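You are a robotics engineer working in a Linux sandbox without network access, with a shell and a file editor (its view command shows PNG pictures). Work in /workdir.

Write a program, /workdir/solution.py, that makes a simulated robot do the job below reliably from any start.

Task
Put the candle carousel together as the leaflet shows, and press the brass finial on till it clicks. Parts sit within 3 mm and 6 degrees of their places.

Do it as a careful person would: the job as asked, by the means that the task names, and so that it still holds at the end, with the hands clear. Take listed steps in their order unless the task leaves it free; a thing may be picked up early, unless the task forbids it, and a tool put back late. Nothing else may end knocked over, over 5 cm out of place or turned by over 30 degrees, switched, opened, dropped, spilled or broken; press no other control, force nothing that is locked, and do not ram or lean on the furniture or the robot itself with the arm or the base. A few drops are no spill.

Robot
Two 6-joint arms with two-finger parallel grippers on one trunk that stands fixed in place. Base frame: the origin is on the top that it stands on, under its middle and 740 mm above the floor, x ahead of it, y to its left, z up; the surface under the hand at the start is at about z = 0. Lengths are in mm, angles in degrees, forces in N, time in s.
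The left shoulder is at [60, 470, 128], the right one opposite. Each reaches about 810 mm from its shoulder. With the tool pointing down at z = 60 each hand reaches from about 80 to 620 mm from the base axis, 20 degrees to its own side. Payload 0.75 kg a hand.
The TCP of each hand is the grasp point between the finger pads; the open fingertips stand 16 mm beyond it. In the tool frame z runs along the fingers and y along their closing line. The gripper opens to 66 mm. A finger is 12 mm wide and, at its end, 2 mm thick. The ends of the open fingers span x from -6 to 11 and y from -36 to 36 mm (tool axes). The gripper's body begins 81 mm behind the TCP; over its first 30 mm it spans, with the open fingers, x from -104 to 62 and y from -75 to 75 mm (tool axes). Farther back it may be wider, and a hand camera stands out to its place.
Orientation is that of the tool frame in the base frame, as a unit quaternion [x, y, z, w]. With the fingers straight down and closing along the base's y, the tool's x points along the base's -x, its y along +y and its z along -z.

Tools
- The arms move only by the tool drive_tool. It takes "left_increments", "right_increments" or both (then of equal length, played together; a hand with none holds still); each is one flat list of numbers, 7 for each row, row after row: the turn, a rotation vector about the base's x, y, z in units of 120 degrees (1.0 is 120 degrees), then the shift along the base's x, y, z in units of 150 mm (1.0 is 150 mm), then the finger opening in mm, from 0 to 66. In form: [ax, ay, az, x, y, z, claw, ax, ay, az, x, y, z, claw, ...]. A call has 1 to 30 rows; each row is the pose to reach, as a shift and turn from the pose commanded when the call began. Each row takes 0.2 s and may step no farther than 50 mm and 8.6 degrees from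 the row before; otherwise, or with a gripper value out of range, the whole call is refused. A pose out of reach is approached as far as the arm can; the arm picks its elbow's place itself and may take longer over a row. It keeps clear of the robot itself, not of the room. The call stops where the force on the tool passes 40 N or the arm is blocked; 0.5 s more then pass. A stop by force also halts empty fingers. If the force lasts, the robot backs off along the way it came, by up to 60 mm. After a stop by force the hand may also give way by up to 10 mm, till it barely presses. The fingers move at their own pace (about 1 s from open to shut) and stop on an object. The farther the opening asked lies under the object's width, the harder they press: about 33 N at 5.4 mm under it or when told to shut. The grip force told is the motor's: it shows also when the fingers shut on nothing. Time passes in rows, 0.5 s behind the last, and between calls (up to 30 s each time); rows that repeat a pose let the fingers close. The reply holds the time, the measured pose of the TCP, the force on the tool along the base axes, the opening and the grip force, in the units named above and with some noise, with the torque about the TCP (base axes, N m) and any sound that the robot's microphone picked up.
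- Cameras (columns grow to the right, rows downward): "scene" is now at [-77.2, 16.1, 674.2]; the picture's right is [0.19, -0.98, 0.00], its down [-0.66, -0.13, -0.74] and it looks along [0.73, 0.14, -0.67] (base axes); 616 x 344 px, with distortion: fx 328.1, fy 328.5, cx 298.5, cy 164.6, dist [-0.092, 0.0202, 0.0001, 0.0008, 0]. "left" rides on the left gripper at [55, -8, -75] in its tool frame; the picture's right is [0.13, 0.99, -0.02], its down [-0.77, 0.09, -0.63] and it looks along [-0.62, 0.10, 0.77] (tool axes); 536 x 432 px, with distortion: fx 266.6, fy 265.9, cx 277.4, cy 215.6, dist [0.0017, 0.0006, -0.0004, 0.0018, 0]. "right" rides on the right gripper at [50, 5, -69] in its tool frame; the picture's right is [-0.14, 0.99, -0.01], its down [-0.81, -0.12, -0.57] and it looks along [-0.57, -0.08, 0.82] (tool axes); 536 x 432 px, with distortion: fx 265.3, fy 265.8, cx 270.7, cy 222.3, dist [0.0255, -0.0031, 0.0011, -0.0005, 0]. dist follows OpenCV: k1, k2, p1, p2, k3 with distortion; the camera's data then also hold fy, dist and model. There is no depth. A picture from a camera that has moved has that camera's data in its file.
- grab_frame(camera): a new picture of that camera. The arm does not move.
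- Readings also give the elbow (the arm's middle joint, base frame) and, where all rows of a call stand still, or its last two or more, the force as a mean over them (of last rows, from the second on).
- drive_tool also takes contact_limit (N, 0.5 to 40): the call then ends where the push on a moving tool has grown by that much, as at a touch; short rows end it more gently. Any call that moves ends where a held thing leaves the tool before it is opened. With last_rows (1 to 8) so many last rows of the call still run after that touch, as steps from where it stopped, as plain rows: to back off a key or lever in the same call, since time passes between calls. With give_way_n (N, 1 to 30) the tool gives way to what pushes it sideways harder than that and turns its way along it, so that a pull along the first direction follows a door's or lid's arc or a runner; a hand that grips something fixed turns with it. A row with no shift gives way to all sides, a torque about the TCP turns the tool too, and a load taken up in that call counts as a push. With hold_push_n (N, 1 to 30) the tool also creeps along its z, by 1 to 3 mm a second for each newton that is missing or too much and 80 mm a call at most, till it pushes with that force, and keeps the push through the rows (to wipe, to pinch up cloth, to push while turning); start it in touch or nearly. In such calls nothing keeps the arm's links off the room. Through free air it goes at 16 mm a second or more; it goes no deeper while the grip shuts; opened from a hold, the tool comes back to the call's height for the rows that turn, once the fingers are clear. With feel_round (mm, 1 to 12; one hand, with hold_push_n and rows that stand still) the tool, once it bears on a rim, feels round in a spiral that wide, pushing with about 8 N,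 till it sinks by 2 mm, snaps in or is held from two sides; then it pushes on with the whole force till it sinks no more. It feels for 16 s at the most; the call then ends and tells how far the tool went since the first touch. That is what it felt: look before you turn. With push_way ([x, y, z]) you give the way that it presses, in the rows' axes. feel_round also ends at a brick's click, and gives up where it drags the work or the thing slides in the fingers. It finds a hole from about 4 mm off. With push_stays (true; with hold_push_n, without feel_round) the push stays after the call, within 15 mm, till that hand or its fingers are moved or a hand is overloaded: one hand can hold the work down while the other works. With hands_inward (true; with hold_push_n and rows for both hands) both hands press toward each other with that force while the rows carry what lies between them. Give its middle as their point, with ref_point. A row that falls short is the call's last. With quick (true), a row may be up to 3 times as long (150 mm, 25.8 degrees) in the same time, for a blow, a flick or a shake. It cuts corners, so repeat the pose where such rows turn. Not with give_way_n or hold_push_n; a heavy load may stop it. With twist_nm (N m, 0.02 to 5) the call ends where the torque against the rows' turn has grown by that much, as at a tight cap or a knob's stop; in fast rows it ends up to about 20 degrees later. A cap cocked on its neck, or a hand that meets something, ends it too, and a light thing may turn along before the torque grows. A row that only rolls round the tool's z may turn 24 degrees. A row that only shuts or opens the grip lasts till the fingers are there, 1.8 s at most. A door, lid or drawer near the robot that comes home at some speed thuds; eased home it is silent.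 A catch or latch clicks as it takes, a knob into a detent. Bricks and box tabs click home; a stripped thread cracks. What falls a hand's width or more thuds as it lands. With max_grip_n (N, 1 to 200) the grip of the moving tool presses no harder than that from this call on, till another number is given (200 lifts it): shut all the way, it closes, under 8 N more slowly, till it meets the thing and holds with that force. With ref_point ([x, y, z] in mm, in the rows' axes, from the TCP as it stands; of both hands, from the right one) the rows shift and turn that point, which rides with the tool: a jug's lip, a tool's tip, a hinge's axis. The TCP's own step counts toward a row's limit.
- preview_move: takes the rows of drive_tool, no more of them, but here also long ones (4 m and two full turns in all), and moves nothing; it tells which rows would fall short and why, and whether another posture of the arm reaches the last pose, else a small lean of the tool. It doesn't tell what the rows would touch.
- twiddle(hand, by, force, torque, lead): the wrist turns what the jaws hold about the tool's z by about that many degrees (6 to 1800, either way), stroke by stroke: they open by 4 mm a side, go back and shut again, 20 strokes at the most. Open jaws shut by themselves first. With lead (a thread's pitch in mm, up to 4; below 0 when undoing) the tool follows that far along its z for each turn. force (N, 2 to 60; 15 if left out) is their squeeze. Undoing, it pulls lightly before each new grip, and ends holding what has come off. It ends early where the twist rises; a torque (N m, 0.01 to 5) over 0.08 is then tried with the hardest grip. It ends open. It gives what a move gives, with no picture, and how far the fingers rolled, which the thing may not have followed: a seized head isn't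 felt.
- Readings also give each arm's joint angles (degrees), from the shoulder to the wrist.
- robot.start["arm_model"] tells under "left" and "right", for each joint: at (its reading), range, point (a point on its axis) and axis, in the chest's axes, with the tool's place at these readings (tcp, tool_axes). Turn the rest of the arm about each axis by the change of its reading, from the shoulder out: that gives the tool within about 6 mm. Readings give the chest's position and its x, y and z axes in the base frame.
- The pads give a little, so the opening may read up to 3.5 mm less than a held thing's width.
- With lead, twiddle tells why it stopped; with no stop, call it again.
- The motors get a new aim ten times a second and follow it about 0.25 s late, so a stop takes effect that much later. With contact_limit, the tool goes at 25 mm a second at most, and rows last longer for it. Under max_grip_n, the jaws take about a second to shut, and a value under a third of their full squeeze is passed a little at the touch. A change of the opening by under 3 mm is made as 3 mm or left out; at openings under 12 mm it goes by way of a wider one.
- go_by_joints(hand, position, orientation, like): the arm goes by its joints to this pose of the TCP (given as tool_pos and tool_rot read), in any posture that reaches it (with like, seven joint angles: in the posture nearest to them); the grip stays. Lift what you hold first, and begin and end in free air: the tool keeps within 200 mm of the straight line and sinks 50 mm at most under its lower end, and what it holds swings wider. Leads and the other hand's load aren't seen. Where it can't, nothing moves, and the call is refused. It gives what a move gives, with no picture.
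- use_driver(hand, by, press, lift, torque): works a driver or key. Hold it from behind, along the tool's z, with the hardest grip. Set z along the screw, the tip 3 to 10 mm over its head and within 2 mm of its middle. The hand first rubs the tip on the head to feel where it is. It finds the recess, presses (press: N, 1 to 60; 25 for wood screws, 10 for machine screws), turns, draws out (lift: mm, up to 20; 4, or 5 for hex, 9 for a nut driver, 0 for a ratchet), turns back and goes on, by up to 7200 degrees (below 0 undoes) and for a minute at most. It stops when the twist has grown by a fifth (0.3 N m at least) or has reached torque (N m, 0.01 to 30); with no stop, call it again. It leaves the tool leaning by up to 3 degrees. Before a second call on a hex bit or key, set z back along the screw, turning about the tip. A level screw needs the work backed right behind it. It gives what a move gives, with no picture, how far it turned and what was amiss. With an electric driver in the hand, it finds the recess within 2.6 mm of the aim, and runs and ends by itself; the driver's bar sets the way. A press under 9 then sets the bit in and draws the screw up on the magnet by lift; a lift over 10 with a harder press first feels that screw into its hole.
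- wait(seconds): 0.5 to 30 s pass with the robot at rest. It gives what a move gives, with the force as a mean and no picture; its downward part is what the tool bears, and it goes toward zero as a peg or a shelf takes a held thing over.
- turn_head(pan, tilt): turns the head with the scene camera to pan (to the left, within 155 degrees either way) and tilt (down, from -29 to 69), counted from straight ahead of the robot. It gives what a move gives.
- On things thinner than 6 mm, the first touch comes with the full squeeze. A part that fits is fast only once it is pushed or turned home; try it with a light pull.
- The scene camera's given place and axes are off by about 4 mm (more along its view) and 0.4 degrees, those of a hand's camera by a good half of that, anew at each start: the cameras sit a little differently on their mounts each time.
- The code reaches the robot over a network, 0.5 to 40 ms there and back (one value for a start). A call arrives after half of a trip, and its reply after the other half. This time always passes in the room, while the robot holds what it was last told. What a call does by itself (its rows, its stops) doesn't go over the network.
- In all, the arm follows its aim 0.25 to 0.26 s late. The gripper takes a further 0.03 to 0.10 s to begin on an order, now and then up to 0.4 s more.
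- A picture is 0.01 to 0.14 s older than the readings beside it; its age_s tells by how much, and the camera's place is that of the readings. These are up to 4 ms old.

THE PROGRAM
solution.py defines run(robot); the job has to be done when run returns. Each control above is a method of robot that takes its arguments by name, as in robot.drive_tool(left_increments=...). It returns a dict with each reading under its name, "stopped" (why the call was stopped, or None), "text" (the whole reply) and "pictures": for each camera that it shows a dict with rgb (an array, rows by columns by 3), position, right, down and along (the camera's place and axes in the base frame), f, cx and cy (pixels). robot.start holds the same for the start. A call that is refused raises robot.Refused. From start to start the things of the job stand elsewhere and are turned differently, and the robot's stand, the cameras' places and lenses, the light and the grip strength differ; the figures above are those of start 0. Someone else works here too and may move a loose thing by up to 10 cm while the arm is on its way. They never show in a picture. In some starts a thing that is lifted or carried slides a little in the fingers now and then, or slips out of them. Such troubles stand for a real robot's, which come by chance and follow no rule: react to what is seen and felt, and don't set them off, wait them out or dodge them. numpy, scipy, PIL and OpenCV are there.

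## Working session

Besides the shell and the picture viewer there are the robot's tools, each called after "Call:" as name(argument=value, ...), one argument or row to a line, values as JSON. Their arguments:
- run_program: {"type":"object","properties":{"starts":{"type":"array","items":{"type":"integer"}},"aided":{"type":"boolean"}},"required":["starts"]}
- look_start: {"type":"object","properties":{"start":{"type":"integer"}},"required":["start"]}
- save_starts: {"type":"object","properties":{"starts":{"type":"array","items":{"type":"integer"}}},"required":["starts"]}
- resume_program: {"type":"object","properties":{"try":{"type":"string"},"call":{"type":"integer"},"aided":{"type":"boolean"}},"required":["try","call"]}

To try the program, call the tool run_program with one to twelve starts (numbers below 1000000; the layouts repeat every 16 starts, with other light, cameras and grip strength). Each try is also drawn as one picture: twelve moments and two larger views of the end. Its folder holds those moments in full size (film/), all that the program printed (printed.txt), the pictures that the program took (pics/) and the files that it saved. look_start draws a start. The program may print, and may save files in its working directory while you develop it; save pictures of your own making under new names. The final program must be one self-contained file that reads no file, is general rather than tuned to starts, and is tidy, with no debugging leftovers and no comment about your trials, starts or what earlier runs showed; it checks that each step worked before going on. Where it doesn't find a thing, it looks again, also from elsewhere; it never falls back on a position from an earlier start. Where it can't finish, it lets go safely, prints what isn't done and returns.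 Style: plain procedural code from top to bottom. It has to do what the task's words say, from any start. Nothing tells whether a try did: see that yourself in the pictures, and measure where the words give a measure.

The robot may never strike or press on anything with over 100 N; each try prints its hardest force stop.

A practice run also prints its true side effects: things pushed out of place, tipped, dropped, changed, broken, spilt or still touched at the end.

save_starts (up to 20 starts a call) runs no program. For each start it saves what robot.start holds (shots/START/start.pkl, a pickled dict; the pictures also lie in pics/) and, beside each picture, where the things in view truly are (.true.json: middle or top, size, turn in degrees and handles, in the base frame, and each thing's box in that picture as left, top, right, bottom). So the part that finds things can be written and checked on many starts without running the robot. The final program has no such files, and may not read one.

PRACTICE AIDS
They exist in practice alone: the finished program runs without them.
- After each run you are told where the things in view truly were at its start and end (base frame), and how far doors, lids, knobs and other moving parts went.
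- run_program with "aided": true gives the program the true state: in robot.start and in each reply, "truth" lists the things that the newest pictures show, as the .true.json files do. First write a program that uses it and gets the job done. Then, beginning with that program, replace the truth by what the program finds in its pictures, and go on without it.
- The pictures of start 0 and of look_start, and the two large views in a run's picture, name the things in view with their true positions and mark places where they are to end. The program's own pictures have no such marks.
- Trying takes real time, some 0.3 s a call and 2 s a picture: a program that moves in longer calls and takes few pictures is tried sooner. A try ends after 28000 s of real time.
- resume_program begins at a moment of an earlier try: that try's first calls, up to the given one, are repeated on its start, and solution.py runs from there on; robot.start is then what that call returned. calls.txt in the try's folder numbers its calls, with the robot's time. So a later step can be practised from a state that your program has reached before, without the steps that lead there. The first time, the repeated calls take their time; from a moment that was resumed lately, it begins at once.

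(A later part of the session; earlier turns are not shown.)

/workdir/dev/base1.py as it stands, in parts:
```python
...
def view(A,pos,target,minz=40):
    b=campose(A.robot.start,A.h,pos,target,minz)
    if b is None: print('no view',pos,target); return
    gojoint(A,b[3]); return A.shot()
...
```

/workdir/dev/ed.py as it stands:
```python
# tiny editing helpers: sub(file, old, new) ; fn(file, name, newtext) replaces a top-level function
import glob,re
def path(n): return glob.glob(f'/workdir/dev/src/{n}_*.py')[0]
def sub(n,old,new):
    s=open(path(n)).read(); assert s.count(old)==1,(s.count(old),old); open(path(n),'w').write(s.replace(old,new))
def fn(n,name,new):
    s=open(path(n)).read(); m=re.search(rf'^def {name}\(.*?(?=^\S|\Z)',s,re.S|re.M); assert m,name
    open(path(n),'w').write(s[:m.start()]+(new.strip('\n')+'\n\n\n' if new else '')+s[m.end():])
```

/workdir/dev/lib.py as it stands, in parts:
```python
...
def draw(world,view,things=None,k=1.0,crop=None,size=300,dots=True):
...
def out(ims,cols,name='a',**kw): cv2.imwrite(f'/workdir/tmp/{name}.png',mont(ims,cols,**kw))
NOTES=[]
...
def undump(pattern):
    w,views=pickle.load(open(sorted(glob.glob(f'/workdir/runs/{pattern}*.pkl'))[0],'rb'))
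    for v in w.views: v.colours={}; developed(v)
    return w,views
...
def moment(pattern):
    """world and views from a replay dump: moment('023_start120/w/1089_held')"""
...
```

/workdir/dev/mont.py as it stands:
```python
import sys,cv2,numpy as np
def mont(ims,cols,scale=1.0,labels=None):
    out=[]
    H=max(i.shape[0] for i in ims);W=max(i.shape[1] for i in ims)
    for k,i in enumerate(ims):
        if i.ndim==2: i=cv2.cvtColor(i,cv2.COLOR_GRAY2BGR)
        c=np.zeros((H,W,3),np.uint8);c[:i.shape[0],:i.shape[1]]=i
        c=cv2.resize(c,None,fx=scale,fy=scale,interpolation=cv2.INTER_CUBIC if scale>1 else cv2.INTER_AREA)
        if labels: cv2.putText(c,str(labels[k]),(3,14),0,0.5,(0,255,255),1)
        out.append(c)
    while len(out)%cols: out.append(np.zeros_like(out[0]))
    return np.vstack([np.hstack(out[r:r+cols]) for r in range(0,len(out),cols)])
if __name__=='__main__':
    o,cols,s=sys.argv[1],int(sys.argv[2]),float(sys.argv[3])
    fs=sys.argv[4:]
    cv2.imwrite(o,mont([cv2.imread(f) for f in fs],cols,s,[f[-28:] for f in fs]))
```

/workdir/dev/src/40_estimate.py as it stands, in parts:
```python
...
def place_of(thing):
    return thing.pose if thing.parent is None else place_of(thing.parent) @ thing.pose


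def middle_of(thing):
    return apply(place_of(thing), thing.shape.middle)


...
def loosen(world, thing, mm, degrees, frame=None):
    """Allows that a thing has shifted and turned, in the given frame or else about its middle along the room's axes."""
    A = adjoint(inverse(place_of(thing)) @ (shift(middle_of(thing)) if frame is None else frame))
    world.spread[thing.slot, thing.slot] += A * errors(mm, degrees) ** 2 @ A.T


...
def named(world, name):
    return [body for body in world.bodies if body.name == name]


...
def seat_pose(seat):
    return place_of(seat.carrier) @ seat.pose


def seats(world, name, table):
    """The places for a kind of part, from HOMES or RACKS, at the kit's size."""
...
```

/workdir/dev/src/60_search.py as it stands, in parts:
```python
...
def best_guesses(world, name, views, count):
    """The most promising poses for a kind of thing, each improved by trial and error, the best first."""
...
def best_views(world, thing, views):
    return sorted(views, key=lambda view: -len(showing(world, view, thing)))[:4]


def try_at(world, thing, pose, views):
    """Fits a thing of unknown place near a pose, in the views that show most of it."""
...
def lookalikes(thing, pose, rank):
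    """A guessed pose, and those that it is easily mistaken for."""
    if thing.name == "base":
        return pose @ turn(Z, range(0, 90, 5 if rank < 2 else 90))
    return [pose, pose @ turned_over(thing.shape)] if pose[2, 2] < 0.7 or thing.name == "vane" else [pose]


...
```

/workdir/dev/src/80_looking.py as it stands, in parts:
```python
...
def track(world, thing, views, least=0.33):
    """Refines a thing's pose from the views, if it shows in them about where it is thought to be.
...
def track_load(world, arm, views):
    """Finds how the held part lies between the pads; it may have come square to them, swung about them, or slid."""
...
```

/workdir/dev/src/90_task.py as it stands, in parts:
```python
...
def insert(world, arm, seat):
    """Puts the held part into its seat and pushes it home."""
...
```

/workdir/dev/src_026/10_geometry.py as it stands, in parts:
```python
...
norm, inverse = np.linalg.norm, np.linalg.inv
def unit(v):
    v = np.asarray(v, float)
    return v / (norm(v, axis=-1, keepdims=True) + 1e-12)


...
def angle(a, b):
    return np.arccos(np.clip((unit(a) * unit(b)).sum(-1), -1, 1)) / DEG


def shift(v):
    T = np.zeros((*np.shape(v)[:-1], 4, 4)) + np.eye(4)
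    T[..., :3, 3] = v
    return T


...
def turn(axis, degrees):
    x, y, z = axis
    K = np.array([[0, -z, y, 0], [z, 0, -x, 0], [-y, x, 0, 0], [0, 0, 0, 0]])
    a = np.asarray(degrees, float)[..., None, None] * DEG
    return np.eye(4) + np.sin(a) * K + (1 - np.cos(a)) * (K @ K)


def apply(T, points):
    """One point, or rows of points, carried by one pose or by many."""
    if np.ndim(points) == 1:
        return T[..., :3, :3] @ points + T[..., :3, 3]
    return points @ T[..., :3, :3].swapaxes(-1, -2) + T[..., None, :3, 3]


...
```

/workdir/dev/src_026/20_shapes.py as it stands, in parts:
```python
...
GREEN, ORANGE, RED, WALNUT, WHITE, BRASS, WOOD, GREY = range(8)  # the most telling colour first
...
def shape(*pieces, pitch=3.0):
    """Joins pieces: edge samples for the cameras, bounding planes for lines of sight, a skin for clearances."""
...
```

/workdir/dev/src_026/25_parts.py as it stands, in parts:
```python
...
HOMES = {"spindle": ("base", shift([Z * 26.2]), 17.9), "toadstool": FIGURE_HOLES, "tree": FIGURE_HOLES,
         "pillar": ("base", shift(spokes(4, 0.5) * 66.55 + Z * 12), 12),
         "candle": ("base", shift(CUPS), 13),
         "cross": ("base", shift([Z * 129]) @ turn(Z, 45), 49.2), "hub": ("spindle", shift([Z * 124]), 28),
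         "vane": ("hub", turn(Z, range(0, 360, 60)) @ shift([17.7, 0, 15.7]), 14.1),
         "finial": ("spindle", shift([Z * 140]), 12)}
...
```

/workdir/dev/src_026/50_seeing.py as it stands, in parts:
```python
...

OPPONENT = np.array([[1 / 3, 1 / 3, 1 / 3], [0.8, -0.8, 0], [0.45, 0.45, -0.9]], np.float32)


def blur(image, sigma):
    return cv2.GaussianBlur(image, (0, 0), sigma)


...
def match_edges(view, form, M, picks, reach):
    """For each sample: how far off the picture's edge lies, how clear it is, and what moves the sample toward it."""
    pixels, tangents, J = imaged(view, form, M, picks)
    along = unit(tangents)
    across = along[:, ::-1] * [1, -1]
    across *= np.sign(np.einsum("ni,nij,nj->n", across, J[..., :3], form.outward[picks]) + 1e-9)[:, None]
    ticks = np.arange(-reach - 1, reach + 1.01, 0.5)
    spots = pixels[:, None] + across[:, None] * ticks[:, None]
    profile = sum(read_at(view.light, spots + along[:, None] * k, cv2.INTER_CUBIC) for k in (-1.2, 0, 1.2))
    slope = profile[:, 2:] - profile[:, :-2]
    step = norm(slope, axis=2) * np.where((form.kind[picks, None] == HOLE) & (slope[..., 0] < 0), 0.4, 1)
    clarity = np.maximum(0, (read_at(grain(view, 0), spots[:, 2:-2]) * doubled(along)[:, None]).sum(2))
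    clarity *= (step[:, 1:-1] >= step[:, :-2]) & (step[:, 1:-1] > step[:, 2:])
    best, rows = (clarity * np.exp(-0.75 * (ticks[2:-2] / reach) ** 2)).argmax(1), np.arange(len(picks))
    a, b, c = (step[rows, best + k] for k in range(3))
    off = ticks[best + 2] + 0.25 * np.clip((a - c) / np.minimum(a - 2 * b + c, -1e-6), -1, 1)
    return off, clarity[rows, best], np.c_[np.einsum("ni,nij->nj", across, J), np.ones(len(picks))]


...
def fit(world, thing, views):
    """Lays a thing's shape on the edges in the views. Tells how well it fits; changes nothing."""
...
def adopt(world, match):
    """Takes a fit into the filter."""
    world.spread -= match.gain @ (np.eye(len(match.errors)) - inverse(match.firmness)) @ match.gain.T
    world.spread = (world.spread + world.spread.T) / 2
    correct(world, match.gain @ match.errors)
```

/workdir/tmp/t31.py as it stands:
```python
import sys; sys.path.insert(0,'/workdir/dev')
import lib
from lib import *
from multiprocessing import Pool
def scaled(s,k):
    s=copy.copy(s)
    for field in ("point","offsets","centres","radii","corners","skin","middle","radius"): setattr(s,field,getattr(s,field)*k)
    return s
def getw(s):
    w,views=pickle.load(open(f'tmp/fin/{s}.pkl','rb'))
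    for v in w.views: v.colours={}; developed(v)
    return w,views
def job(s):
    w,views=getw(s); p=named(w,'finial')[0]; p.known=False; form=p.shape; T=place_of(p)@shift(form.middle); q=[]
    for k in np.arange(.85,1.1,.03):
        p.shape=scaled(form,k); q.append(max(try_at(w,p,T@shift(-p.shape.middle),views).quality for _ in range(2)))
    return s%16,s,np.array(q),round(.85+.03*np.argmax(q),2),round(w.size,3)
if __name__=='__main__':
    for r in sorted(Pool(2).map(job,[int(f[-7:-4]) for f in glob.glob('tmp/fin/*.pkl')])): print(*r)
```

Call:
run_program(
  starts=[144,156,135,153,147,134],
  aided=true,
)

```text
start 144: the program ran to its end; ended at 121 s after 71 calls; force stops 0; side effects: none; picture: runs/027_start144/film.png
truly, at the start (base frame, mm): carousel base middle [446.0, 33.0, 20.0], turned 76.0 degrees; turned pillar middle [379.0, -348.0, 68.0], turned 94.0 degrees; little candle middle [439.0, -344.0, 40.0], turned 94.0 degrees; turned pillar middle [375.0, -293.0, 68.0], turned 94.0 degrees; little candle middle [435.0, -288.0, 40.0], turned 94.0 degrees; turned pillar middle [371.0, -237.0, 68.0], turned 94.0 degrees; little candle middle [431.0, -233.0, 40.0], turned 94.0 degrees; turned pillar middle [367.0, -182.0, 68.0], turned 94.0 degrees; little candle middle [427.0, -177.0, 40.0], turned -101.0 degrees; spindle turntable middle [553.0, -315.0, 77.0], turned 94.0 degrees; top cross middle [544.0, -195.0, 20.0], turned 94.0 degrees; little fir tree middle [462.0, 463.0, 32.0], turned 28.0 degrees; toadstool middle [418.0, 491.0, 24.0], turned 0.0 degrees; vane hub middle [638.0, 465.0, 7.0], turned -41.0 degrees; carousel vane middle [444.0, 209.0, 26.0], turned 177.0 degrees; carousel vane middle [447.0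, 266.0, 26.0], turned 177.0 degrees
truly, at the end (base frame, mm): carousel base middle [446.0, 33.0, 20.0], turned 76.0 degrees; turned pillar middle [379.0, -348.0, 68.0], turned 94.0 degrees; little candle middle [439.0, -344.0, 40.0], turned 94.0 degrees; turned pillar middle [375.0, -293.0, 68.0], turned 94.0 degrees; little candle middle [435.0, -288.0, 40.0], turned 94.0 degrees; turned pillar middle [371.0, -237.0, 68.0], turned 94.0 degrees; little candle middle [431.0, -233.0, 40.0], turned 94.0 degrees; turned pillar middle [367.0, -182.0, 68.0], turned 94.0 degrees; little candle middle [427.0, -177.0, 40.0], turned -101.0 degrees; spindle turntable middle [553.0, -315.0, 77.0], turned 94.0 degrees; top cross middle [544.0, -195.0, 20.0], turned 94.0 degrees; little fir tree middle [462.0, 463.0, 32.0], turned 28.0 degrees; toadstool middle [418.0, 491.0, 24.0], turned 0.0 degrees; vane hub middle [638.0, 465.0, 7.0], turned -41.0 degrees; carousel vane middle [444.0, 209.0, 26.0], turned 177.0 degrees; carousel vane middle [447.0, 266.0, 26.0], turned 177.0 degrees
Looking again, as limit.
Looking again, as limit.
Looking again, as limit.
Looking again, as limit.
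Looking again, as limit.
Looking again, as limit.
Looking again, as limit.
Looking again, as limit.
Looking again, as limit.
Not fitted: spindle, tree, toadstool, pillar, pillar, pillar, pillar, candle, candle, candle, candle, cross, hub, vane, vane, vane, vane, vane, vane, finial.

start 156: the program ran to its end; ended at 109 s after 65 calls; force stops 0; side effects: none; picture: runs/027_start156/film.png
truly, at the start (base frame, mm): carousel base middle [437.0, 17.0, 14.0], turned 99.0 degrees; turned pillar middle [422.0, -344.0, 64.0], turned 91.0 degrees; little candle middle [485.0, -343.0, 35.0], turned 91.0 degrees; turned pillar middle [421.0, -286.0, 64.0], turned 91.0 degrees; little candle middle [484.0, -285.0, 35.0], turned 91.0 degrees; turned pillar middle [420.0, -228.0, 64.0], turned 91.0 degrees; little candle middle [483.0, -227.0, 35.0], turned 91.0 degrees; turned pillar middle [420.0, -169.0, 64.0], turned -151.0 degrees; little candle middle [483.0, -168.0, 35.0], turned 108.0 degrees; spindle turntable middle [606.0, -320.0, 74.0], turned 91.0 degrees; top cross middle [604.0, -194.0, 14.0], turned 91.0 degrees; little fir tree middle [412.0, 490.0, 26.0], turned 42.0 degrees; toadstool middle [337.0, 463.0, 18.0], turned 147.0 degrees; vane hub middle [501.0, 507.0, 0.0], turned -8.0 degrees; carousel vane middle [643.0, 157.0, 0.0], turned 1.0 degrees; carousel vane middle [436.0, 277.0, 20.0], turned -117.0 degrees
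truly, at the end (base frame, mm): carousel base middle [437.0, 17.0, 14.0], turned 99.0 degrees; turned pillar middle [422.0, -344.0, 64.0], turned 91.0 degrees; little candle middle [485.0, -343.0, 35.0], turned 91.0 degrees; turned pillar middle [421.0, -286.0, 64.0], turned 91.0 degrees; little candle middle [484.0, -285.0, 35.0], turned 91.0 degrees; turned pillar middle [420.0, -228.0, 64.0], turned 91.0 degrees; little candle middle [483.0, -227.0, 35.0], turned 91.0 degrees; turned pillar middle [420.0, -169.0, 64.0], turned -151.0 degrees; little candle middle [483.0, -168.0, 35.0], turned 108.0 degrees; spindle turntable middle [606.0, -320.0, 74.0], turned 91.0 degrees; top cross middle [604.0, -194.0, 14.0], turned 91.0 degrees; little fir tree middle [412.0, 490.0, 26.0], turned 42.0 degrees; toadstool middle [337.0, 463.0, 18.0], turned 147.0 degrees; vane hub middle [501.0, 507.0, 0.0], turned -8.0 degrees; carousel vane middle [643.0, 157.0, 0.0], turned 1.0 degrees; carousel vane middle [436.0, 277.0, 20.0], turned -117.0 degrees
Looking again, as limit.
Looking again, as limit.
Looking again, as limit.
Looking again, as limit.
Looking again, as limit.
Looking again, as limit.
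Looking again, as limit.
Looking again, as limit.
Looking again, as limit.
Not fitted: spindle, tree, toadstool, pillar, pillar, pillar, pillar, candle, candle, candle, candle, cross, hub, vane, vane, vane, vane, vane, vane, finial.

start 135: the program ran to its end; ended at 122 s after 75 calls; force stops 0; side effects: none; picture: runs/027_start135/film.png
truly, at the start (base frame, mm): carousel base middle [475.0, 95.0, 15.0], turned 85.0 degrees; turned pillar middle [392.0, -282.0, 65.0], turned 92.0 degrees; little candle middle [455.0, -279.0, 36.0], turned 92.0 degrees; turned pillar middle [389.0, -224.0, 65.0], turned 92.0 degrees; little candle middle [452.0, -221.0, 36.0], turned 92.0 degrees; turned pillar middle [387.0, -165.0, 65.0], turned 92.0 degrees; little candle middle [450.0, -163.0, 36.0], turned 92.0 degrees; turned pillar middle [384.0, -107.0, 65.0], turned 92.0 degrees; little candle middle [427.0, -94.0, 36.0], turned 45.0 degrees; spindle turntable middle [575.0, -253.0, 75.0], turned 92.0 degrees; top cross middle [570.0, -126.0, 15.0], turned 92.0 degrees; little fir tree middle [320.0, 450.0, 36.0], turned -95.0 degrees; toadstool middle [440.0, 452.0, 27.0], turned -45.0 degrees; vane hub middle [421.0, 568.0, 2.0], turned 46.0 degrees; carousel vane middle [411.0, 266.0, 22.0], turned -172.0 degrees; carousel vane middle [403.0, 326.0, 22.0], turned -172.0 degrees
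truly, at the end (base frame, mm): carousel base middle [475.0, 95.0, 15.0], turned 85.0 degrees; turned pillar middle [392.0, -282.0, 65.0], turned 92.0 degrees; little candle middle [455.0, -279.0, 36.0], turned 92.0 degrees; turned pillar middle [389.0, -224.0, 65.0], turned 92.0 degrees; little candle middle [452.0, -221.0, 36.0], turned 92.0 degrees; turned pillar middle [387.0, -165.0, 65.0], turned 92.0 degrees; little candle middle [450.0, -163.0, 36.0], turned 92.0 degrees; turned pillar middle [384.0, -107.0, 65.0], turned 92.0 degrees; little candle middle [427.0, -94.0, 36.0], turned 45.0 degrees; spindle turntable middle [575.0, -253.0, 75.0], turned 92.0 degrees; top cross middle [570.0, -126.0, 15.0], turned 92.0 degrees; little fir tree middle [320.0, 450.0, 36.0], turned -95.0 degrees; toadstool middle [440.0, 452.0, 27.0], turned -45.0 degrees; vane hub middle [421.0, 568.0, 2.0], turned 46.0 degrees; carousel vane middle [411.0, 266.0, 22.0], turned -172.0 degrees; carousel vane middle [403.0, 326.0, 22.0], turned -172.0 degrees
Looking again, as limit.
Looking again, as limit.
Looking again, as limit.
Looking again, as limit.
Looking again, as limit.
Looking again, as limit.
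Looking again, as limit.
Looking again, as limit.
Looking again, as limit.
Not fitted: spindle, tree, toadstool, pillar, pillar, pillar, pillar, candle, candle, candle, candle, cross, hub, vane, vane, vane, vane, vane, vane, finial.

start 153: the program ran to its end; ended at 109 s after 65 calls; force stops 0; side effects: none; picture: runs/027_start153/film.png
truly, at the start (base frame, mm): carousel base middle [391.0, 91.0, 15.0], turned 93.0 degrees; turned pillar middle [375.0, -296.0, 65.0], turned 91.0 degrees; little candle middle [438.0, -294.0, 36.0], turned 91.0 degrees; turned pillar middle [374.0, -237.0, 65.0], turned 91.0 degrees; little candle middle [437.0, -236.0, 36.0], turned 91.0 degrees; turned pillar middle [372.0, -178.0, 65.0], turned 91.0 degrees; little candle middle [436.0, -177.0, 36.0], turned 91.0 degrees; turned pillar middle [371.0, -120.0, 65.0], turned 91.0 degrees; little candle middle [435.0, -118.0, 36.0], turned 89.0 degrees; spindle turntable middle [560.0, -270.0, 75.0], turned 91.0 degrees; top cross middle [557.0, -143.0, 15.0], turned 91.0 degrees; little fir tree middle [506.0, 532.0, 27.0], turned 176.0 degrees; toadstool middle [550.0, 539.0, 19.0], turned -165.0 degrees; vane hub middle [277.0, 522.0, 1.0], turned -21.0 degrees; carousel vane middle [373.0, 260.0, 21.0], turned -177.0 degrees; carousel vane middle [370.0, 320.0, 21.0], turned -177.0 degrees
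truly, at the end (base frame, mm): carousel base middle [391.0, 91.0, 15.0], turned 93.0 degrees; turned pillar middle [375.0, -296.0, 65.0], turned 91.0 degrees; little candle middle [438.0, -294.0, 36.0], turned 91.0 degrees; turned pillar middle [374.0, -237.0, 65.0], turned 91.0 degrees; little candle middle [437.0, -236.0, 36.0], turned 91.0 degrees; turned pillar middle [372.0, -178.0, 65.0], turned 91.0 degrees; little candle middle [436.0, -177.0, 36.0], turned 91.0 degrees; turned pillar middle [371.0, -120.0, 65.0], turned 91.0 degrees; little candle middle [435.0, -118.0, 36.0], turned 89.0 degrees; spindle turntable middle [560.0, -270.0, 75.0], turned 91.0 degrees; top cross middle [557.0, -143.0, 15.0], turned 91.0 degrees; little fir tree middle [506.0, 532.0, 27.0], turned 176.0 degrees; toadstool middle [550.0, 539.0, 19.0], turned -165.0 degrees; vane hub middle [277.0, 522.0, 1.0], turned -21.0 degrees; carousel vane middle [373.0, 260.0, 21.0], turned -177.0 degrees; carousel vane middle [370.0, 320.0, 21.0], turned -177.0 degrees
Looking again, as limit.
Looking again, as limit.
Looking again, as limit.
Looking again, as limit.
Looking again, as limit.
Looking again, as limit.
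Looking again, as limit.
Looking again, as limit.
Looking again, as limit.
Not fitted: spindle, tree, toadstool, pillar, pillar, pillar, pillar, candle, candle, candle, candle, cross, hub, vane, vane, vane, vane, vane, vane, finial.

start 147: the program ran to its end; ended at 119 s after 70 calls; force stops 0; side effects: none; picture: runs/027_start147/film.png
truly, at the start (base frame, mm): carousel base middle [442.0, -65.0, 15.0], turned 75.0 degrees; turned pillar middle [324.0, -430.0, 67.0], turned 83.0 degrees; little candle middle [390.0, -437.0, 37.0], turned 83.0 degrees; turned pillar middle [331.0, -369.0, 67.0], turned 83.0 degrees; little candle middle [397.0, -376.0, 37.0], turned 83.0 degrees; turned pillar middle [338.0, -308.0, 67.0], turned 83.0 degrees; little candle middle [404.0, -315.0, 37.0], turned 83.0 degrees; turned pillar middle [345.0, -247.0, 67.0], turned -177.0 degrees; little candle middle [391.0, -255.0, 37.0], turned 119.0 degrees; spindle turntable middle [520.0, -430.0, 78.0], turned 83.0 degrees; top cross middle [535.0, -297.0, 15.0], turned 83.0 degrees; little fir tree middle [580.0, 291.0, 36.0], turned -41.0 degrees; toadstool middle [417.0, 312.0, 28.0], turned -68.0 degrees; vane hub middle [512.0, 401.0, 0.0], turned -139.0 degrees; carousel vane middle [426.0, 112.0, 22.0], turned -32.0 degrees; carousel vane middle [439.0, 174.0, 21.0], turned 169.0 degrees
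truly, at the end (base frame, mm): carousel base middle [442.0, -65.0, 15.0], turned 75.0 degrees; turned pillar middle [324.0, -430.0, 67.0], turned 83.0 degrees; little candle middle [390.0, -437.0, 37.0], turned 83.0 degrees; turned pillar middle [331.0, -369.0, 67.0], turned 83.0 degrees; little candle middle [397.0, -376.0, 37.0], turned 83.0 degrees; turned pillar middle [338.0, -308.0, 67.0], turned 83.0 degrees; little candle middle [404.0, -315.0, 37.0], turned 83.0 degrees; turned pillar middle [345.0, -247.0, 67.0], turned -177.0 degrees; little candle middle [391.0, -255.0, 37.0], turned 119.0 degrees; spindle turntable middle [520.0, -430.0, 78.0], turned 83.0 degrees; top cross middle [535.0, -297.0, 15.0], turned 83.0 degrees; little fir tree middle [580.0, 291.0, 36.0], turned -41.0 degrees; toadstool middle [417.0, 312.0, 28.0], turned -68.0 degrees; vane hub middle [512.0, 401.0, 0.0], turned -139.0 degrees; carousel vane middle [426.0, 112.0, 22.0], turned -32.0 degrees; carousel vane middle [439.0, 174.0, 21.0], turned 169.0 degrees
Looking again, as limit.
Looking again, as limit.
Looking again, as limit.
Looking again, as limit.
Looking again, as limit.
Looking again, as limit.
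Looking again, as limit.
Looking again, as limit.
Looking again, as limit.
Not fitted: spindle, tree, toadstool, pillar, pillar, pillar, pillar, candle, candle, candle, candle, cross, hub, vane, vane, vane, vane, vane, vane, finial.

start 134: the program ran to its end; ended at 133 s after 78 calls; force stops 0; side effects: none; picture: runs/027_start134/film.png
truly, at the start (base frame, mm): carousel base middle [466.0, -40.0, 15.0], turned 91.0 degrees; turned pillar middle [414.0, -400.0, 67.0], turned 94.0 degrees; little candle middle [478.0, -396.0, 37.0], turned 94.0 degrees; turned pillar middle [410.0, -341.0, 67.0], turned 94.0 degrees; little candle middle [474.0, -336.0, 37.0], turned 94.0 degrees; turned pillar middle [406.0, -281.0, 67.0], turned 94.0 degrees; little candle middle [470.0, -276.0, 37.0], turned 94.0 degrees; turned pillar middle [401.0, -221.0, 67.0], turned -70.0 degrees; little candle middle [466.0, -217.0, 37.0], turned -145.0 degrees; spindle turntable middle [601.0, -366.0, 77.0], turned 94.0 degrees; top cross middle [592.0, -236.0, 15.0], turned 94.0 degrees; little fir tree middle [614.0, 459.0, 28.0], turned 147.0 degrees; toadstool middle [440.0, 428.0, 20.0], turned -71.0 degrees; vane hub middle [532.0, 427.0, 1.0], turned -162.0 degrees; carousel vane middle [463.0, 142.0, 22.0], turned -7.0 degrees; carousel vane middle [424.0, 216.0, 22.0], turned -176.0 degrees
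truly, at the end (base frame, mm): carousel base middle [466.0, -40.0, 15.0], turned 91.0 degrees; turned pillar middle [414.0, -400.0, 67.0], turned 94.0 degrees; little candle middle [478.0, -396.0, 37.0], turned 94.0 degrees; turned pillar middle [410.0, -341.0, 67.0], turned 94.0 degrees; little candle middle [474.0, -336.0, 37.0], turned 94.0 degrees; turned pillar middle [406.0, -281.0, 67.0], turned 94.0 degrees; little candle middle [470.0, -276.0, 37.0], turned 94.0 degrees; turned pillar middle [401.0, -221.0, 67.0], turned -70.0 degrees; little candle middle [466.0, -217.0, 37.0], turned -145.0 degrees; spindle turntable middle [601.0, -366.0, 77.0], turned 94.0 degrees; top cross middle [592.0, -236.0, 15.0], turned 94.0 degrees; little fir tree middle [614.0, 459.0, 28.0], turned 147.0 degrees; toadstool middle [440.0, 428.0, 20.0], turned -71.0 degrees; vane hub middle [532.0, 427.0, 1.0], turned -162.0 degrees; carousel vane middle [463.0, 142.0, 22.0], turned -7.0 degrees; carousel vane middle [424.0, 216.0, 22.0], turned -176.0 degrees
Looking again, as limit.
Looking again, as limit.
Looking again, as limit.
Looking again, as limit.
Looking again, as limit.
Looking again, as limit.
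Looking again, as limit.
Looking again, as limit.
Looking again, as limit.
Not fitted: spindle, tree, toadstool, pillar, pillar, pillar, pillar, candle, candle, candle, candle, cross, hub, vane, vane, vane, vane, vane, vane, finial.
```

```bash
cd /workdir && for d in runs/027_start*; do echo $d; grep -E "find (finial|tree)|hunches|step 1 " $d/log.txt | sed -E "s/'[a-z ]+': \[\],? ?//g" | cut -c1-220; done; python3 dev/sn.py 027_start144:67 027_start156:61 2>&1 | tail -3; cat dev/sn.py
```

```text
runs/027_start134
#55 hunches {'tree': [array([617.72, 456.94,  22.65])], 'pillar': [array([ 382.49, -251.16,   11.84]), array([ 260.6 , -620.18,   28.82])], 'finial': [array([334.25, 420.81,   2.91])]}
#76 find tree [617. 457.  22.] 1.00 0.61 278 1.14
#76 === step 1 t 116.80 real 387 cpu 110 size 99.83 seated 0 unknown ['finial']
runs/027_start135
#53 hunches {'tree': [array([319.87, 452.28,  30.77])], 'pillar': [array([ 376.95, -249.26,    8.95]), array([ 707.09, -306.43,    1.81])], 'finial': [array([634.13, 484.97,   6.46])]}
#73 find tree [322. 452.  29.] 1.00 0.54 283 0.99
#73 === step 1 t 102.60 real 398 cpu 127 size 97.62 seated 0 unknown ['finial']
runs/027_start144
#53 hunches {'tree': [array([468.83, 463.5 ,  22.05])], 'candle': [array([ 430.92, -230.58,   31.14])], 'finial': [array([542.02, 450.68,   1.32])]}
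#69 find tree [468. 462.  21.] 1.00 0.65 340 1.22
#69 find finial [546. 453.   2.] 0.03 0.63 265 1.10
#69 === step 1 t 105.00 real 388 cpu 113 size 93.21 seated 0 unknown []
runs/027_start147
#57 hunches {'tree': [array([581.29, 291.52,  30.91])], 'finial': [array([653.65, 250.94,  11.04])]}
#69 find tree [580. 292.  30.] 1.00 0.66 332 1.21
#69 find finial [653. 252.  10.] 0.00 0.62 232 1.11
#69 === step 1 t 108.90 real 381 cpu 109 size 102.62 seated 0 unknown []
runs/027_start153
#53 hunches {'tree': [array([499.14, 538.53,  23.65])], 'finial': [array([384.83, 541.88,   1.58])]}
#64 find tree [499. 538.  23.] 1.00 0.66 361 1.25
#64 find finial [390. 549.   5.] 0.21 0.76 261 1.29
#64 === step 1 t 100.80 real 331 cpu 90 size 98.00 seated 0 unknown []
runs/027_start156
#53 hunches {'tree': [array([415.32, 492.25,  18.18])], 'finial': [array([600.42, 501.47,   2.71])]}
#64 find tree [414. 491.  20.] 1.00 0.60 333 1.12
#64 find finial [600. 501.   2.] 0.28 0.56 217 0.94
#64 === step 1 t 99.30 real 352 cpu 100 size 97.47 seated 0 unknown []
# sn.py RUN:call,call RUN:call ... : snapshots -> tmp/a.png
import pickle,cv2,numpy as np,sys,glob
T=[]
for a in sys.argv[1:]:
    run,calls=a.split(':'); calls=[int(c) for c in calls.split(',')]; f=open(glob.glob(f'/workdir/runs/*{run}')[-1]+'/snaps.pkl','rb'); S=[]
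    while True:
        try: S.append(pickle.load(f))
        except EOFError: break
    for c in calls:
        s=min((s for s in S if s[1]!='survey'),key=lambda s:abs(s[0]-c)); im=cv2.imdecode(np.frombuffer(s[3],np.uint8),1); T+=np.split(im,im.shape[1]//320,1)
n=min(4,len(T)); T+=[T[0]*0]*(-len(T)%n); cv2.imwrite('/workdir/tmp/a.png',np.vstack([np.hstack(T[i:i+n]) for i in range(0,len(T),n)]))
```

```bash
cd /workdir && grep -E "find (pillar|candle)" runs/027_start13[45]/log.txt | cut -c1-100; cat > tmp/t28.py <<'E'
import sys; sys.path.insert(0,'/workdir/dev')
import lib
from lib import *
ims=[]
for run,at,n in (('027_start134',(339,428),8),('027_start135',(631,480),8),('027_start156',(600,500),4)):
    f=sorted(glob.glob(f'runs/{run}/world_*trouble.pkl'))[0]
    w,views=undump(f[5:-4]); p=named(w,'finial')[0]; z=place_of(w.table)[2,3]; views=w.views[-n-1:]; p.known=False
    poses,sc=best_guesses(w,'finial',views,19); d=norm(apply(poses,p.shape.middle)[:,:2]-at,axis=1)
    R=[]
    for i in np.nonzero(d<15)[0]:
        for pose in lookalikes(p,poses[i],i):
            m=try_at(w,p,pose,views); R.append((m.quality,m.count,sc[i],pose))
    print(run,sc[:5],' guess', ' '.join(f'{r[0]:.2f}/{r[1]}/{r[2]:.2f}' for r in R))
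    R2=[]
    for yaw in range(0,360,15):
        pose=shift([*at,z+10.2])@turn(Z,yaw)@turn(Y,87)@shift(-p.shape.middle)
        m=try_at(w,p,pose,views); R2.append((m.quality,m.count,yaw,pose))
    print(' yaw',np.array([r[0] for r in R2]))
    best=max(R+R2,key=lambda r:r[0]); m=try_at(w,p,best[3],views); vs=best_views(w,p,views); adopt(w,m)
    print(middle_of(p),z,place_of(p)[:3,2],[ (f'{fit(w,p,[v]).quality:.2f}',fit(w,p,[v]).count,round(norm(place_of(v)[:3,3]-middle_of(p)))) for v in vs])
    for v in vs:
        ims.append(draw(w,v,[p],crop=(middle_of(p),32),size=200,dots=False)); ims.append(draw(w,v,[p],crop=(middle_of(p),32),size=200))
out(ims,8)
E
python3 tmp/t28.py
```

```text
runs/027_start134/log.txt:#55 find pillar tray [ 516. -302.    0.] 1.00 0.50 1393 1.11
runs/027_start134/log.txt:#55 find candle [ 478. -397.   35.] 1.00 0.84 136 1.22
runs/027_start134/log.txt:#55 find candle [ 469. -278.   33.] 1.00 0.83 138 1.21
runs/027_start134/log.txt:#55 find candle [ 466. -217.   34.] 1.00 0.82 131 1.14
runs/027_start134/log.txt:#55 find candle [ 474. -338.   36.] 1.00 0.73 140 1.03
runs/027_start134/log.txt:#55 find pillar [ 401. -222.   67.] 1.00 0.61 400 1.17
runs/027_start134/log.txt:#55 find pillar [ 414. -401.   67.] 1.00 0.53 389 1.06
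runs/027_start134/log.txt:#55 find pillar [ 410. -342.   67.] 1.00 0.48 357 0.87
runs/027_start134/log.txt:#76 find pillar [ 406. -281.   68.] 1.00 0.63 321 1.23
runs/027_start135/log.txt:#53 find pillar tray [ 496. -187.    2.] 1.00 0.48 1387 1.07
runs/027_start135/log.txt:#53 find candle [ 453. -163.   35.] 1.00 0.80 132 1.13
runs/027_start135/log.txt:#53 find candle [ 458. -280.   35.] 1.00 0.76 137 1.09
runs/027_start135/log.txt:#53 find candle [430. -95.  35.] 1.00 0.75 164 1.08
runs/027_start135/log.txt:#53 find candle [ 456. -221.   34.] 1.00 0.67 139 1.00
runs/027_start135/log.txt:#53 find pillar [ 395. -284.   67.] 1.00 0.55 448 1.05
runs/027_start135/log.txt:#53 find pillar [ 387. -107.   66.] 1.00 0.56 401 1.04
runs/027_start135/log.txt:#53 find pillar [ 390. -166.   66.] 1.00 0.48 404 0.88
runs/027_start135/log.txt:#73 find pillar [ 393. -223.   66.] 1.00 0.60 432 1.18
027_start134 [0.1  0.09 0.09 0.08 0.08]  guess 0.68/31/0.05 0.52/47/0.05 0.64/29/0.05 0.51/47/0.05
 yaw [0.32 0.37 0.36 0.53 0.49 0.47 0.34 0.27 0.11 0.14 0.27 0.26 0.3  0.32 0.38 0.58 0.62 0.36 0.26 0.24 0.22 0.38 0.3  0.35]
[335.54 418.28   5.37] -5.983912156750355 [-0.5  -0.86  0.04] [('0.62', 19, 775), ('0.60', 13, 881), ('0.00', 0, 1025), ('0.00', 0, 295)]
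027_start135 [0.14 0.13 0.13 0.12 0.11]  guess 0.26/92/0.14 0.24/138/0.14 0.28/136/0.13 0.25/88/0.13 0.24/91/0.13 0.22/98/0.11 0.29/132/0.11 0.26/77/0.11 0.28/99/0.11 0.22/138/0.11
 yaw [0.2  0.24 0.25 0.21 0.21 0.21 0.24 0.27 0.26 0.21 0.21 0.26 0.27 0.3  0.3  0.31 0.28 0.22 0.28 0.25 0.23 0.23 0.22 0.15]
[630.41 479.9    2.83] -5.656032672901005 [-0.73 -0.68  0.06] [('0.33', 26, 401), ('0.38', 26, 439), ('0.16', 20, 472), ('0.33', 21, 454)]
027_start156 [0.28 0.28 0.23 0.22 0.21]  guess 0.25/234/0.28 0.48/230/0.28 0.25/235/0.28 0.51/234/0.28 0.29/234/0.23 0.50/241/0.23 0.25/235/0.22 0.48/237/0.22 0.28/218/0.21 0.50/258/0.21 0.32/189/0.21 0.31/207/0.21 0.50/263/0.21 0.27/229/0.20 0.52/235/0.20 0.30/190/0.17 0.35/189/0.16 0.26/209/0.16 0.24/244/0.16 0.27/206/0.16 0.23/241/0.16 0.32/202/0.16 0.27/212/0.15 0.17/307/0.15 0.27/206/0.15 0.23/238/0.15 0.23/186/0.13 0.19/187/0.10 0.20/188/0.09
 yaw [0.23 0.25 0.32 0.47 0.49 0.5  0.33 0.25 0.28 0.22 0.23 0.23 0.21 0.26 0.26 0.29 0.25 0.28 0.22 0.18 0.22 0.17 0.21 0.25]
[601.32 499.78   0.68] -7.692610678318342 [0.47 0.88 0.05] [('0.45', 73, 257), ('0.38', 62, 205), ('0.64', 64, 186), ('0.54', 47, 316)]
```

View /workdir/tmp/a.png

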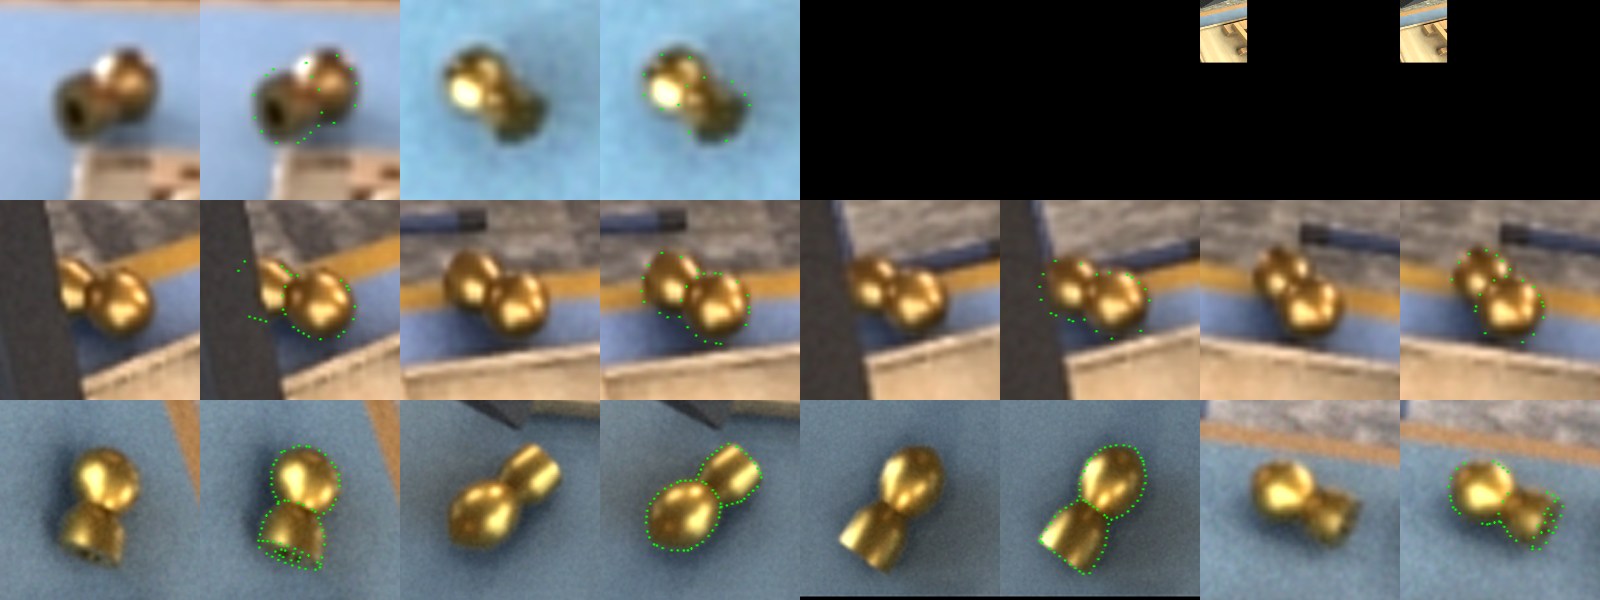

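```bash
cd /workdir && cat > tmp/t32.py <<'E'
import sys; sys.path.insert(0,'/workdir/dev'); sys.path.insert(0,'/workdir/tmp')
import lib
from lib import *
from t31 import getw
from multiprocessing import Pool
def dev2(view,k,kt):
    rgb=np.asarray(view.picture['rgb'],np.float32)/255
    b=unit(np.array([1,.74,.3])); bl=unit(OPPONENT@b**2.2); bt=unit(OPPONENT@b)
    A=((np.eye(3)-(1-k)*np.outer(bl,bl))@OPPONENT).astype(np.float32); B=((np.eye(3)*kt[1]-(kt[1]-kt[0])*np.outer(bt,bt))@OPPONENT).astype(np.float32)
    view.light=blur(rgb**2.2,.6)@A.T
    t0=blur(rgb,.8); tone=t0@B.T
    dx,dy=(cv2.Sobel(tone,-1,*way,scale=1/8)/(t0.mean(2,keepdims=True)+.1) for way in((1,0),(0,1)))
    xx,yy,xy=((a*b).sum(2) for a,b in((dx,dx),(dy,dy),(dx,dy)))
    view.grain={0:np.dstack([xx-yy,2*xy])/(xx+yy+.02**2)[...,None]}
V=[(1,(1,1)),(.3,(1,1)),(.3,(.5,1)),(.3,(.5,1.5)),(.15,(.3,1.5)),(.0,(0,1.5))]
def job(s):
    w,views=getw(s); p=named(w,'finial')[0]; p.known=False; T=place_of(p); vs=best_views(w,p,views); q=[]; C=shift(middle_of(p))
    for k,kt in V:
        for v in vs: dev2(v,k,kt)
        good=max(try_at(w,p,T,vs).quality for _ in range(2)); bad=max(try_at(w,p,C@turn(Z,a)@inverse(C)@T,vs).quality for a in(60,120,180,240,300))
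        q.append((good,bad))
    return s,np.array(q)
if __name__=='__main__':
    R=sorted(Pool(2).map(job,[int(f[-7:-4]) for f in glob.glob('tmp/fin/*.pkl')]),key=lambda r:r[1][0,0])
    for s,q in R[:10]: print(s,q[:,0],q[:,1])
    Q=np.array([q for s,q in R]); print('mean',Q.mean(0).T,'min',Q[...,0].min(0))
E
python3 tmp/t32.py
```

```text
156 [0.39 0.51 0.52 0.52 0.56 0.57] [0.25 0.36 0.36 0.34 0.38 0.4 ]
144 [0.42 0.54 0.56 0.57 0.62 0.64] [0.33 0.43 0.42 0.43 0.5  0.47]
147 [0.45 0.58 0.61 0.61 0.66 0.63] [0.34 0.38 0.36 0.44 0.39 0.43]
153 [0.47 0.57 0.59 0.59 0.61 0.61] [0.29 0.3  0.31 0.34 0.36 0.34]
135 [0.47 0.6  0.59 0.61 0.66 0.66] [0.31 0.42 0.4  0.4  0.47 0.46]
128 [0.5  0.66 0.67 0.66 0.64 0.64] [0.39 0.47 0.48 0.48 0.49 0.49]
126 [0.51 0.61 0.62 0.62 0.64 0.62] [0.37 0.41 0.38 0.38 0.39 0.39]
131 [0.53 0.64 0.66 0.68 0.72 0.69] [0.37 0.39 0.43 0.45 0.46 0.44]
152 [0.54 0.53 0.55 0.57 0.56 0.56] [0.45 0.46 0.46 0.44 0.44 0.46]
124 [0.57 0.58 0.58 0.59 0.6  0.62] [0.34 0.4  0.38 0.42 0.41 0.45]
mean [[0.57 0.64 0.66 0.67 0.68 0.67]
 [0.38 0.42 0.42 0.43 0.45 0.45]] min [0.39 0.51 0.52 0.52 0.56 0.56]
```

```bash
cd /workdir && python3 - <<'E'
import sys; sys.path.insert(0,'dev')
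from ed import *
sub(50,'''[0.45, 0.45, -0.9]], np.float32)
''','''[0.45, 0.45, -0.9]], np.float32)
GLEAM = unit(OPPONENT @ [1, 0.52, 0.07])  # the light that brass throws back
''')
sub(50,'''    slope = profile[:, 2:] - profile[:, :-2]
''','''    slope = profile[:, 2:] - profile[:, :-2]
    if (form.paint == BRASS).all():  # its highlights would outshine its rim
        slope = slope - DAMP * (slope @ GLEAM)[..., None] * GLEAM
''')
E
ls runs/023_start121/w | tail -22; ls -d runs/*/w; cat tmp/t24.py
```

```text
0053_survey0_.pkl
log.txt
replies.pkl
runs/023_start120/w
runs/023_start121/w
runs/023_start122/w
runs/023_start123/w
runs/023_start124/w
runs/023_start125/w
runs/023_start126/w
runs/025_start137/w
# track_load regression on replayed 'held' moments: result should stay where it was; and with an injected slide
import sys; sys.path.insert(0,'/workdir/dev')
from lib import *
from multiprocessing import Pool
def job(f):
    o=f.split('/')[3][-3:]+' '+f.split('/')[-1][:-4]
    for d in (0*Z, np.array([0,8,0.]), np.array([0,0,-10.])):
        w,views=moment(f); p=w.subject; a=[a for a in w.arms if a.load][0]; ref=p.pose; p.pose=shift(d)@ref; NOTES.clear(); t=time.time()
        ok=track_load(w,a,views); o+=f' | {ok} q{NOTES[-1][3]:.2f} d{norm(apply(p.pose,p.shape.middle)-apply(ref,p.shape.middle)):.1f} a{angle(p.pose[:3,2],ref[:3,2]):.0f} {time.time()-t:.1f}s'
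    return o
F=[f for s in sys.argv[1:] for f in sorted(glob.glob(f'/workdir/runs/023_start{s}/w/*held*.pkl'))]
for r in Pool(2).imap(job,F): print(r,flush=True)
```

```bash
cd /workdir && for d in runs/*/w; do echo $d $(ls $d | grep -c finial); done; cat > tmp/t33.py <<'E'
import sys; sys.path.insert(0,'/workdir/dev')
import lib
from lib import *
for f in sorted(glob.glob('/workdir/runs/*/w/*finial*.pkl')):
    o=f.split('/')[3][-3:]+' '+f.split('/')[-1][:-11]
    for lib.DAMP in (0,.7):
        w,views=moment(f); p=named(w,'finial')[0]; NOTES.clear(); a=[a for a in w.arms if a.load]
        if a: track_load(w,a[0],views)
        else: loosen(w,p,2,3); track(w,p,views)
        S=seats(w,'finial',HOMES)[0]; off=inverse(seat_pose(S))@place_of(p)
        o+=f' | q{NOTES[-1][3]:.2f} {off[:3,3].round(1)} {angle(off[:3,2],Z):.1f}'
    print(o)
E
python3 tmp/t33.py
```

```text
runs/023_start120/w 16
runs/023_start121/w 0
runs/023_start122/w 14
runs/023_start123/w 10
runs/023_start124/w 0
runs/023_start125/w 9
runs/023_start126/w 12
runs/025_start137/w 0
120 1470_pick | q0.74 [ 281.7 -248.4 -139.9] 85.7 | q0.76 [ 281.7 -248.4 -139.9] 85.5
120 1472_pick | q0.71 [ 281.7 -248.  -138.6] 85.8 | q0.75 [ 281.7 -248.1 -138.7] 85.9
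120 1481_held | q0.83 [ 283.2 -248.1 -105. ] 86.2 | q0.82 [ 283.2 -248.1 -104.9] 86.2
120 1487_placed | q0.78 [ 436.7  -32.2 -145.9] 87.1 | q0.82 [ 436.7  -32.2 -145.8] 87.1
120 1492_pick | q0.87 [ 435.9  -32.4 -145.5] 87.4 | q0.86 [ 435.9  -32.4 -145.5] 87.5
120 1494_pick | q0.83 [ 436.3  -32.1 -145.8] 86.7 | q0.81 [ 436.2  -32.1 -145.7] 87.3
120 1499_held | q0.75 [ 435.6  -33.7 -108.2] 84.2 | q0.74 [ 435.6  -33.7 -108.1] 84.7
120 1508_work | q0.72 [ 0.5  0.4 41.7] 0.6 | q0.73 [ 0.5  0.4 41.7] 0.5
120 1512_work | q0.60 [-0.2 -0.2 13.2] 0.9 | q0.62 [-0.2 -0.2 13.2] 1.1
120 1525_work | q0.62 [-0.6  0.5  6.3] 0.1 | q0.64 [-0.5  0.7  6.2] 0.8
120 1528_work | q0.60 [-1.  -0.   1.3] 1.1 | q0.62 [-1.  -0.   1.3] 1.2
120 1531_work | q0.60 [-0.8 -0.1  1. ] 0.3 | q0.59 [-1.  -0.3  1. ] 0.7
120 1534_work | q0.61 [-0.4  0.1  1. ] 1.1 | q0.59 [-0.3  0.1  1. ] 1.4
120 1537_work | q0.60 [-0.1  0.   0.8] 2.7 | q0.55 [-0.  -0.   0.8] 2.7
120 1540_work | q0.57 [ 0.1  0.  -0.1] 4.1 | q0.58 [ 0.5  0.2 -0.1] 4.2
120 1545_placed | q0.66 [-0.   0.4  0.1] 0.5 | q0.68 [0.1 0.4 0.1] 0.6
122 1216_pick | q0.74 [-394.2  169.  -140.8] 98.0 | q0.76 [-394.2  169.  -141. ] 96.5
122 1218_pick | q0.77 [-394.4  166.2 -139.3] 95.3 | q0.77 [-394.3  166.5 -139.4] 95.3
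122 1224_held | q0.74 [-397.5  163.8 -118. ] 61.8 | q0.75 [-397.5  163.8 -118. ] 61.9
122 1231_placed | q0.73 [-441.7 -144.6 -149.5] 85.6 | q0.75 [-442.  -144.8 -149.3] 85.7
122 1235_pick | q0.89 [-439.1 -142.9 -151. ] 86.9 | q0.88 [-439.  -143.  -151.1] 87.1
122 1237_pick | q0.87 [-439.2 -142.6 -151. ] 88.0 | q0.90 [-439.2 -142.7 -150.9] 87.9
122 1242_held | q0.79 [-439.3 -144.6 -116. ] 86.6 | q0.78 [-439.4 -144.5 -116. ] 86.6
122 1248_work | q0.74 [-0.9  0.1 43.8] 1.8 | q0.71 [-0.7  0.1 43.8] 2.0
122 1252_work | q0.64 [ 0.6  0.5 15.9] 0.0 | q0.62 [ 0.8  0.6 15.9] 0.2
122 1266_work | q0.60 [-1.3 -0.4  6.7] 2.4 | q0.58 [-1.3 -0.5  6.7] 2.5
122 1269_work | q0.65 [-1.3  0.7  1.1] 1.8 | q0.67 [-0.7  1.3  1.2] 1.8
122 1272_work | q0.61 [-1.1  0.5  0.9] 1.9 | q0.62 [-0.9  0.6  0.9] 1.4
122 1275_work | q0.62 [-1.6 -0.3 -0.1] 3.1 | q0.64 [-1.6 -0.4 -0.1] 3.1
122 1280_placed | q0.64 [-1.3 -0.4  0.1] 1.8 | q0.64 [-1.2 -0.4  0.1] 1.3
123 1134_pick | q0.72 [-297.2  403.  -145.7] 95.9 | q0.75 [-297.2  402.9 -145.7] 95.3
123 1136_pick | q0.73 [-294.6  402.1 -143.2] 95.9 | q0.83 [-294.8  402.1 -143.3] 96.5
123 1155_held | q0.73 [-291.7  398.3 -106.1] 94.7 | q0.75 [-291.7  398.4 -106.3] 94.0
123 1162_work | q0.72 [ 0.8 -0.8 43. ] 2.0 | q0.68 [ 0.9 -0.7 43. ] 1.8
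123 1166_work | q0.66 [ 2.  -0.  19.3] 1.3 | q0.70 [ 1.9 -0.  19.3] 1.0
123 1183_work | q0.59 [-0.5  0.   4.4] 2.3 | q0.63 [-0.5 -0.1  4.5] 2.1
123 1186_work | q0.60 [0.1 0.5 1.3] 1.6 | q0.64 [0.2 0.3 1.4] 1.0
123 1189_work | q0.62 [-0.   0.5  1.1] 1.7 | q0.65 [0.  0.4 1.1] 1.4
123 1192_work | q0.62 [-0.2  0.8 -0. ] 2.6 | q0.68 [-0.1  0.6  0. ] 2.1
123 1197_placed | q0.72 [ 0.9 -0.3  0.2] 4.6 | q0.74 [ 0.8 -0.1  0.2] 4.1
125 1264_pick | q0.86 [-376.7   78.4 -147.4] 2.2 | q0.86 [-376.7   78.4 -147.3] 2.6
125 1266_pick | q0.79 [-376.2   79.4 -147.4] 2.6 | q0.81 [-376.2   79.6 -147.4] 3.4
125 1272_held | q0.74 [-377.2   80.2 -109.6] 2.8 | q0.74 [-377.2   80.  -109.5] 2.7
125 1278_work | q0.66 [ 0.5  0.4 45.9] 2.4 | q0.67 [ 0.5  0.5 45.8] 2.3
125 1282_work | q0.65 [-1.8  1.5 18.9] 0.1 | q0.65 [-1.7  1.6 18.8] 0.3
125 1299_work | q0.58 [0.3 0.  7.1] 1.0 | q0.59 [ 0.3 -0.   7.1] 0.9
125 1302_work | q0.50 [-0.1  0.3  1.6] 1.2 | q0.57 [-0.1  0.1  1.6] 1.2
125 1305_work | q0.53 [0.3 0.3 0.1] 0.6 | q0.55 [ 0.5  0.5 -0. ] 0.5
125 1310_placed | q0.69 [-0.3 -0.7  0.3] 1.8 | q0.70 [-0.3 -0.8  0.3] 1.9
126 1195_pick | q0.60 [-351.1  102.7 -145.8] 86.3 | q0.76 [-351.2  102.3 -144.8] 87.2
126 1197_pick | q0.71 [-351.   102.8 -145. ] 86.3 | q0.83 [-350.8  102.8 -145.2] 87.3
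126 1203_held | q0.75 [-364.4  103.7 -108.9] 86.0 | q0.67 [-364.4  103.8 -109. ] 85.8
126 1210_work | q0.72 [-0.1 -0.4 43.8] 0.9 | q0.70 [-0.1 -0.4 43.8] 0.7
126 1214_work | q0.58 [-0.9  0.3 15.2] 1.2 | q0.61 [-1.1  0.4 15.2] 1.2
126 1222_work | q0.64 [ 0.8 -0.1  6.7] 1.2 | q0.64 [ 0.6 -0.1  6.6] 1.8
126 1225_work | q0.55 [-0.3 -0.5  1.3] 1.7 | q0.58 [-0.4 -0.5  1.3] 2.2
126 1228_work | q0.59 [ 0.6 -0.1  1.2] 0.2 | q0.56 [ 0.6 -0.1  1.2] 0.2
126 1231_work | q0.58 [-0.8 -0.9  1. ] 2.8 | q0.58 [ 0.4 -0.2  1. ] 0.2
126 1234_work | q0.58 [-0.5 -0.7  1. ] 2.6 | q0.58 [-0.1 -0.4  1. ] 1.7
126 1237_work | q0.58 [-0.3 -0.2  0.1] 1.0 | q0.56 [-1.  -0.5  0. ] 2.9
126 1242_placed | q0.65 [0.4 0.3 0.4] 1.9 | q0.66 [0.4 0.3 0.3] 1.9
```

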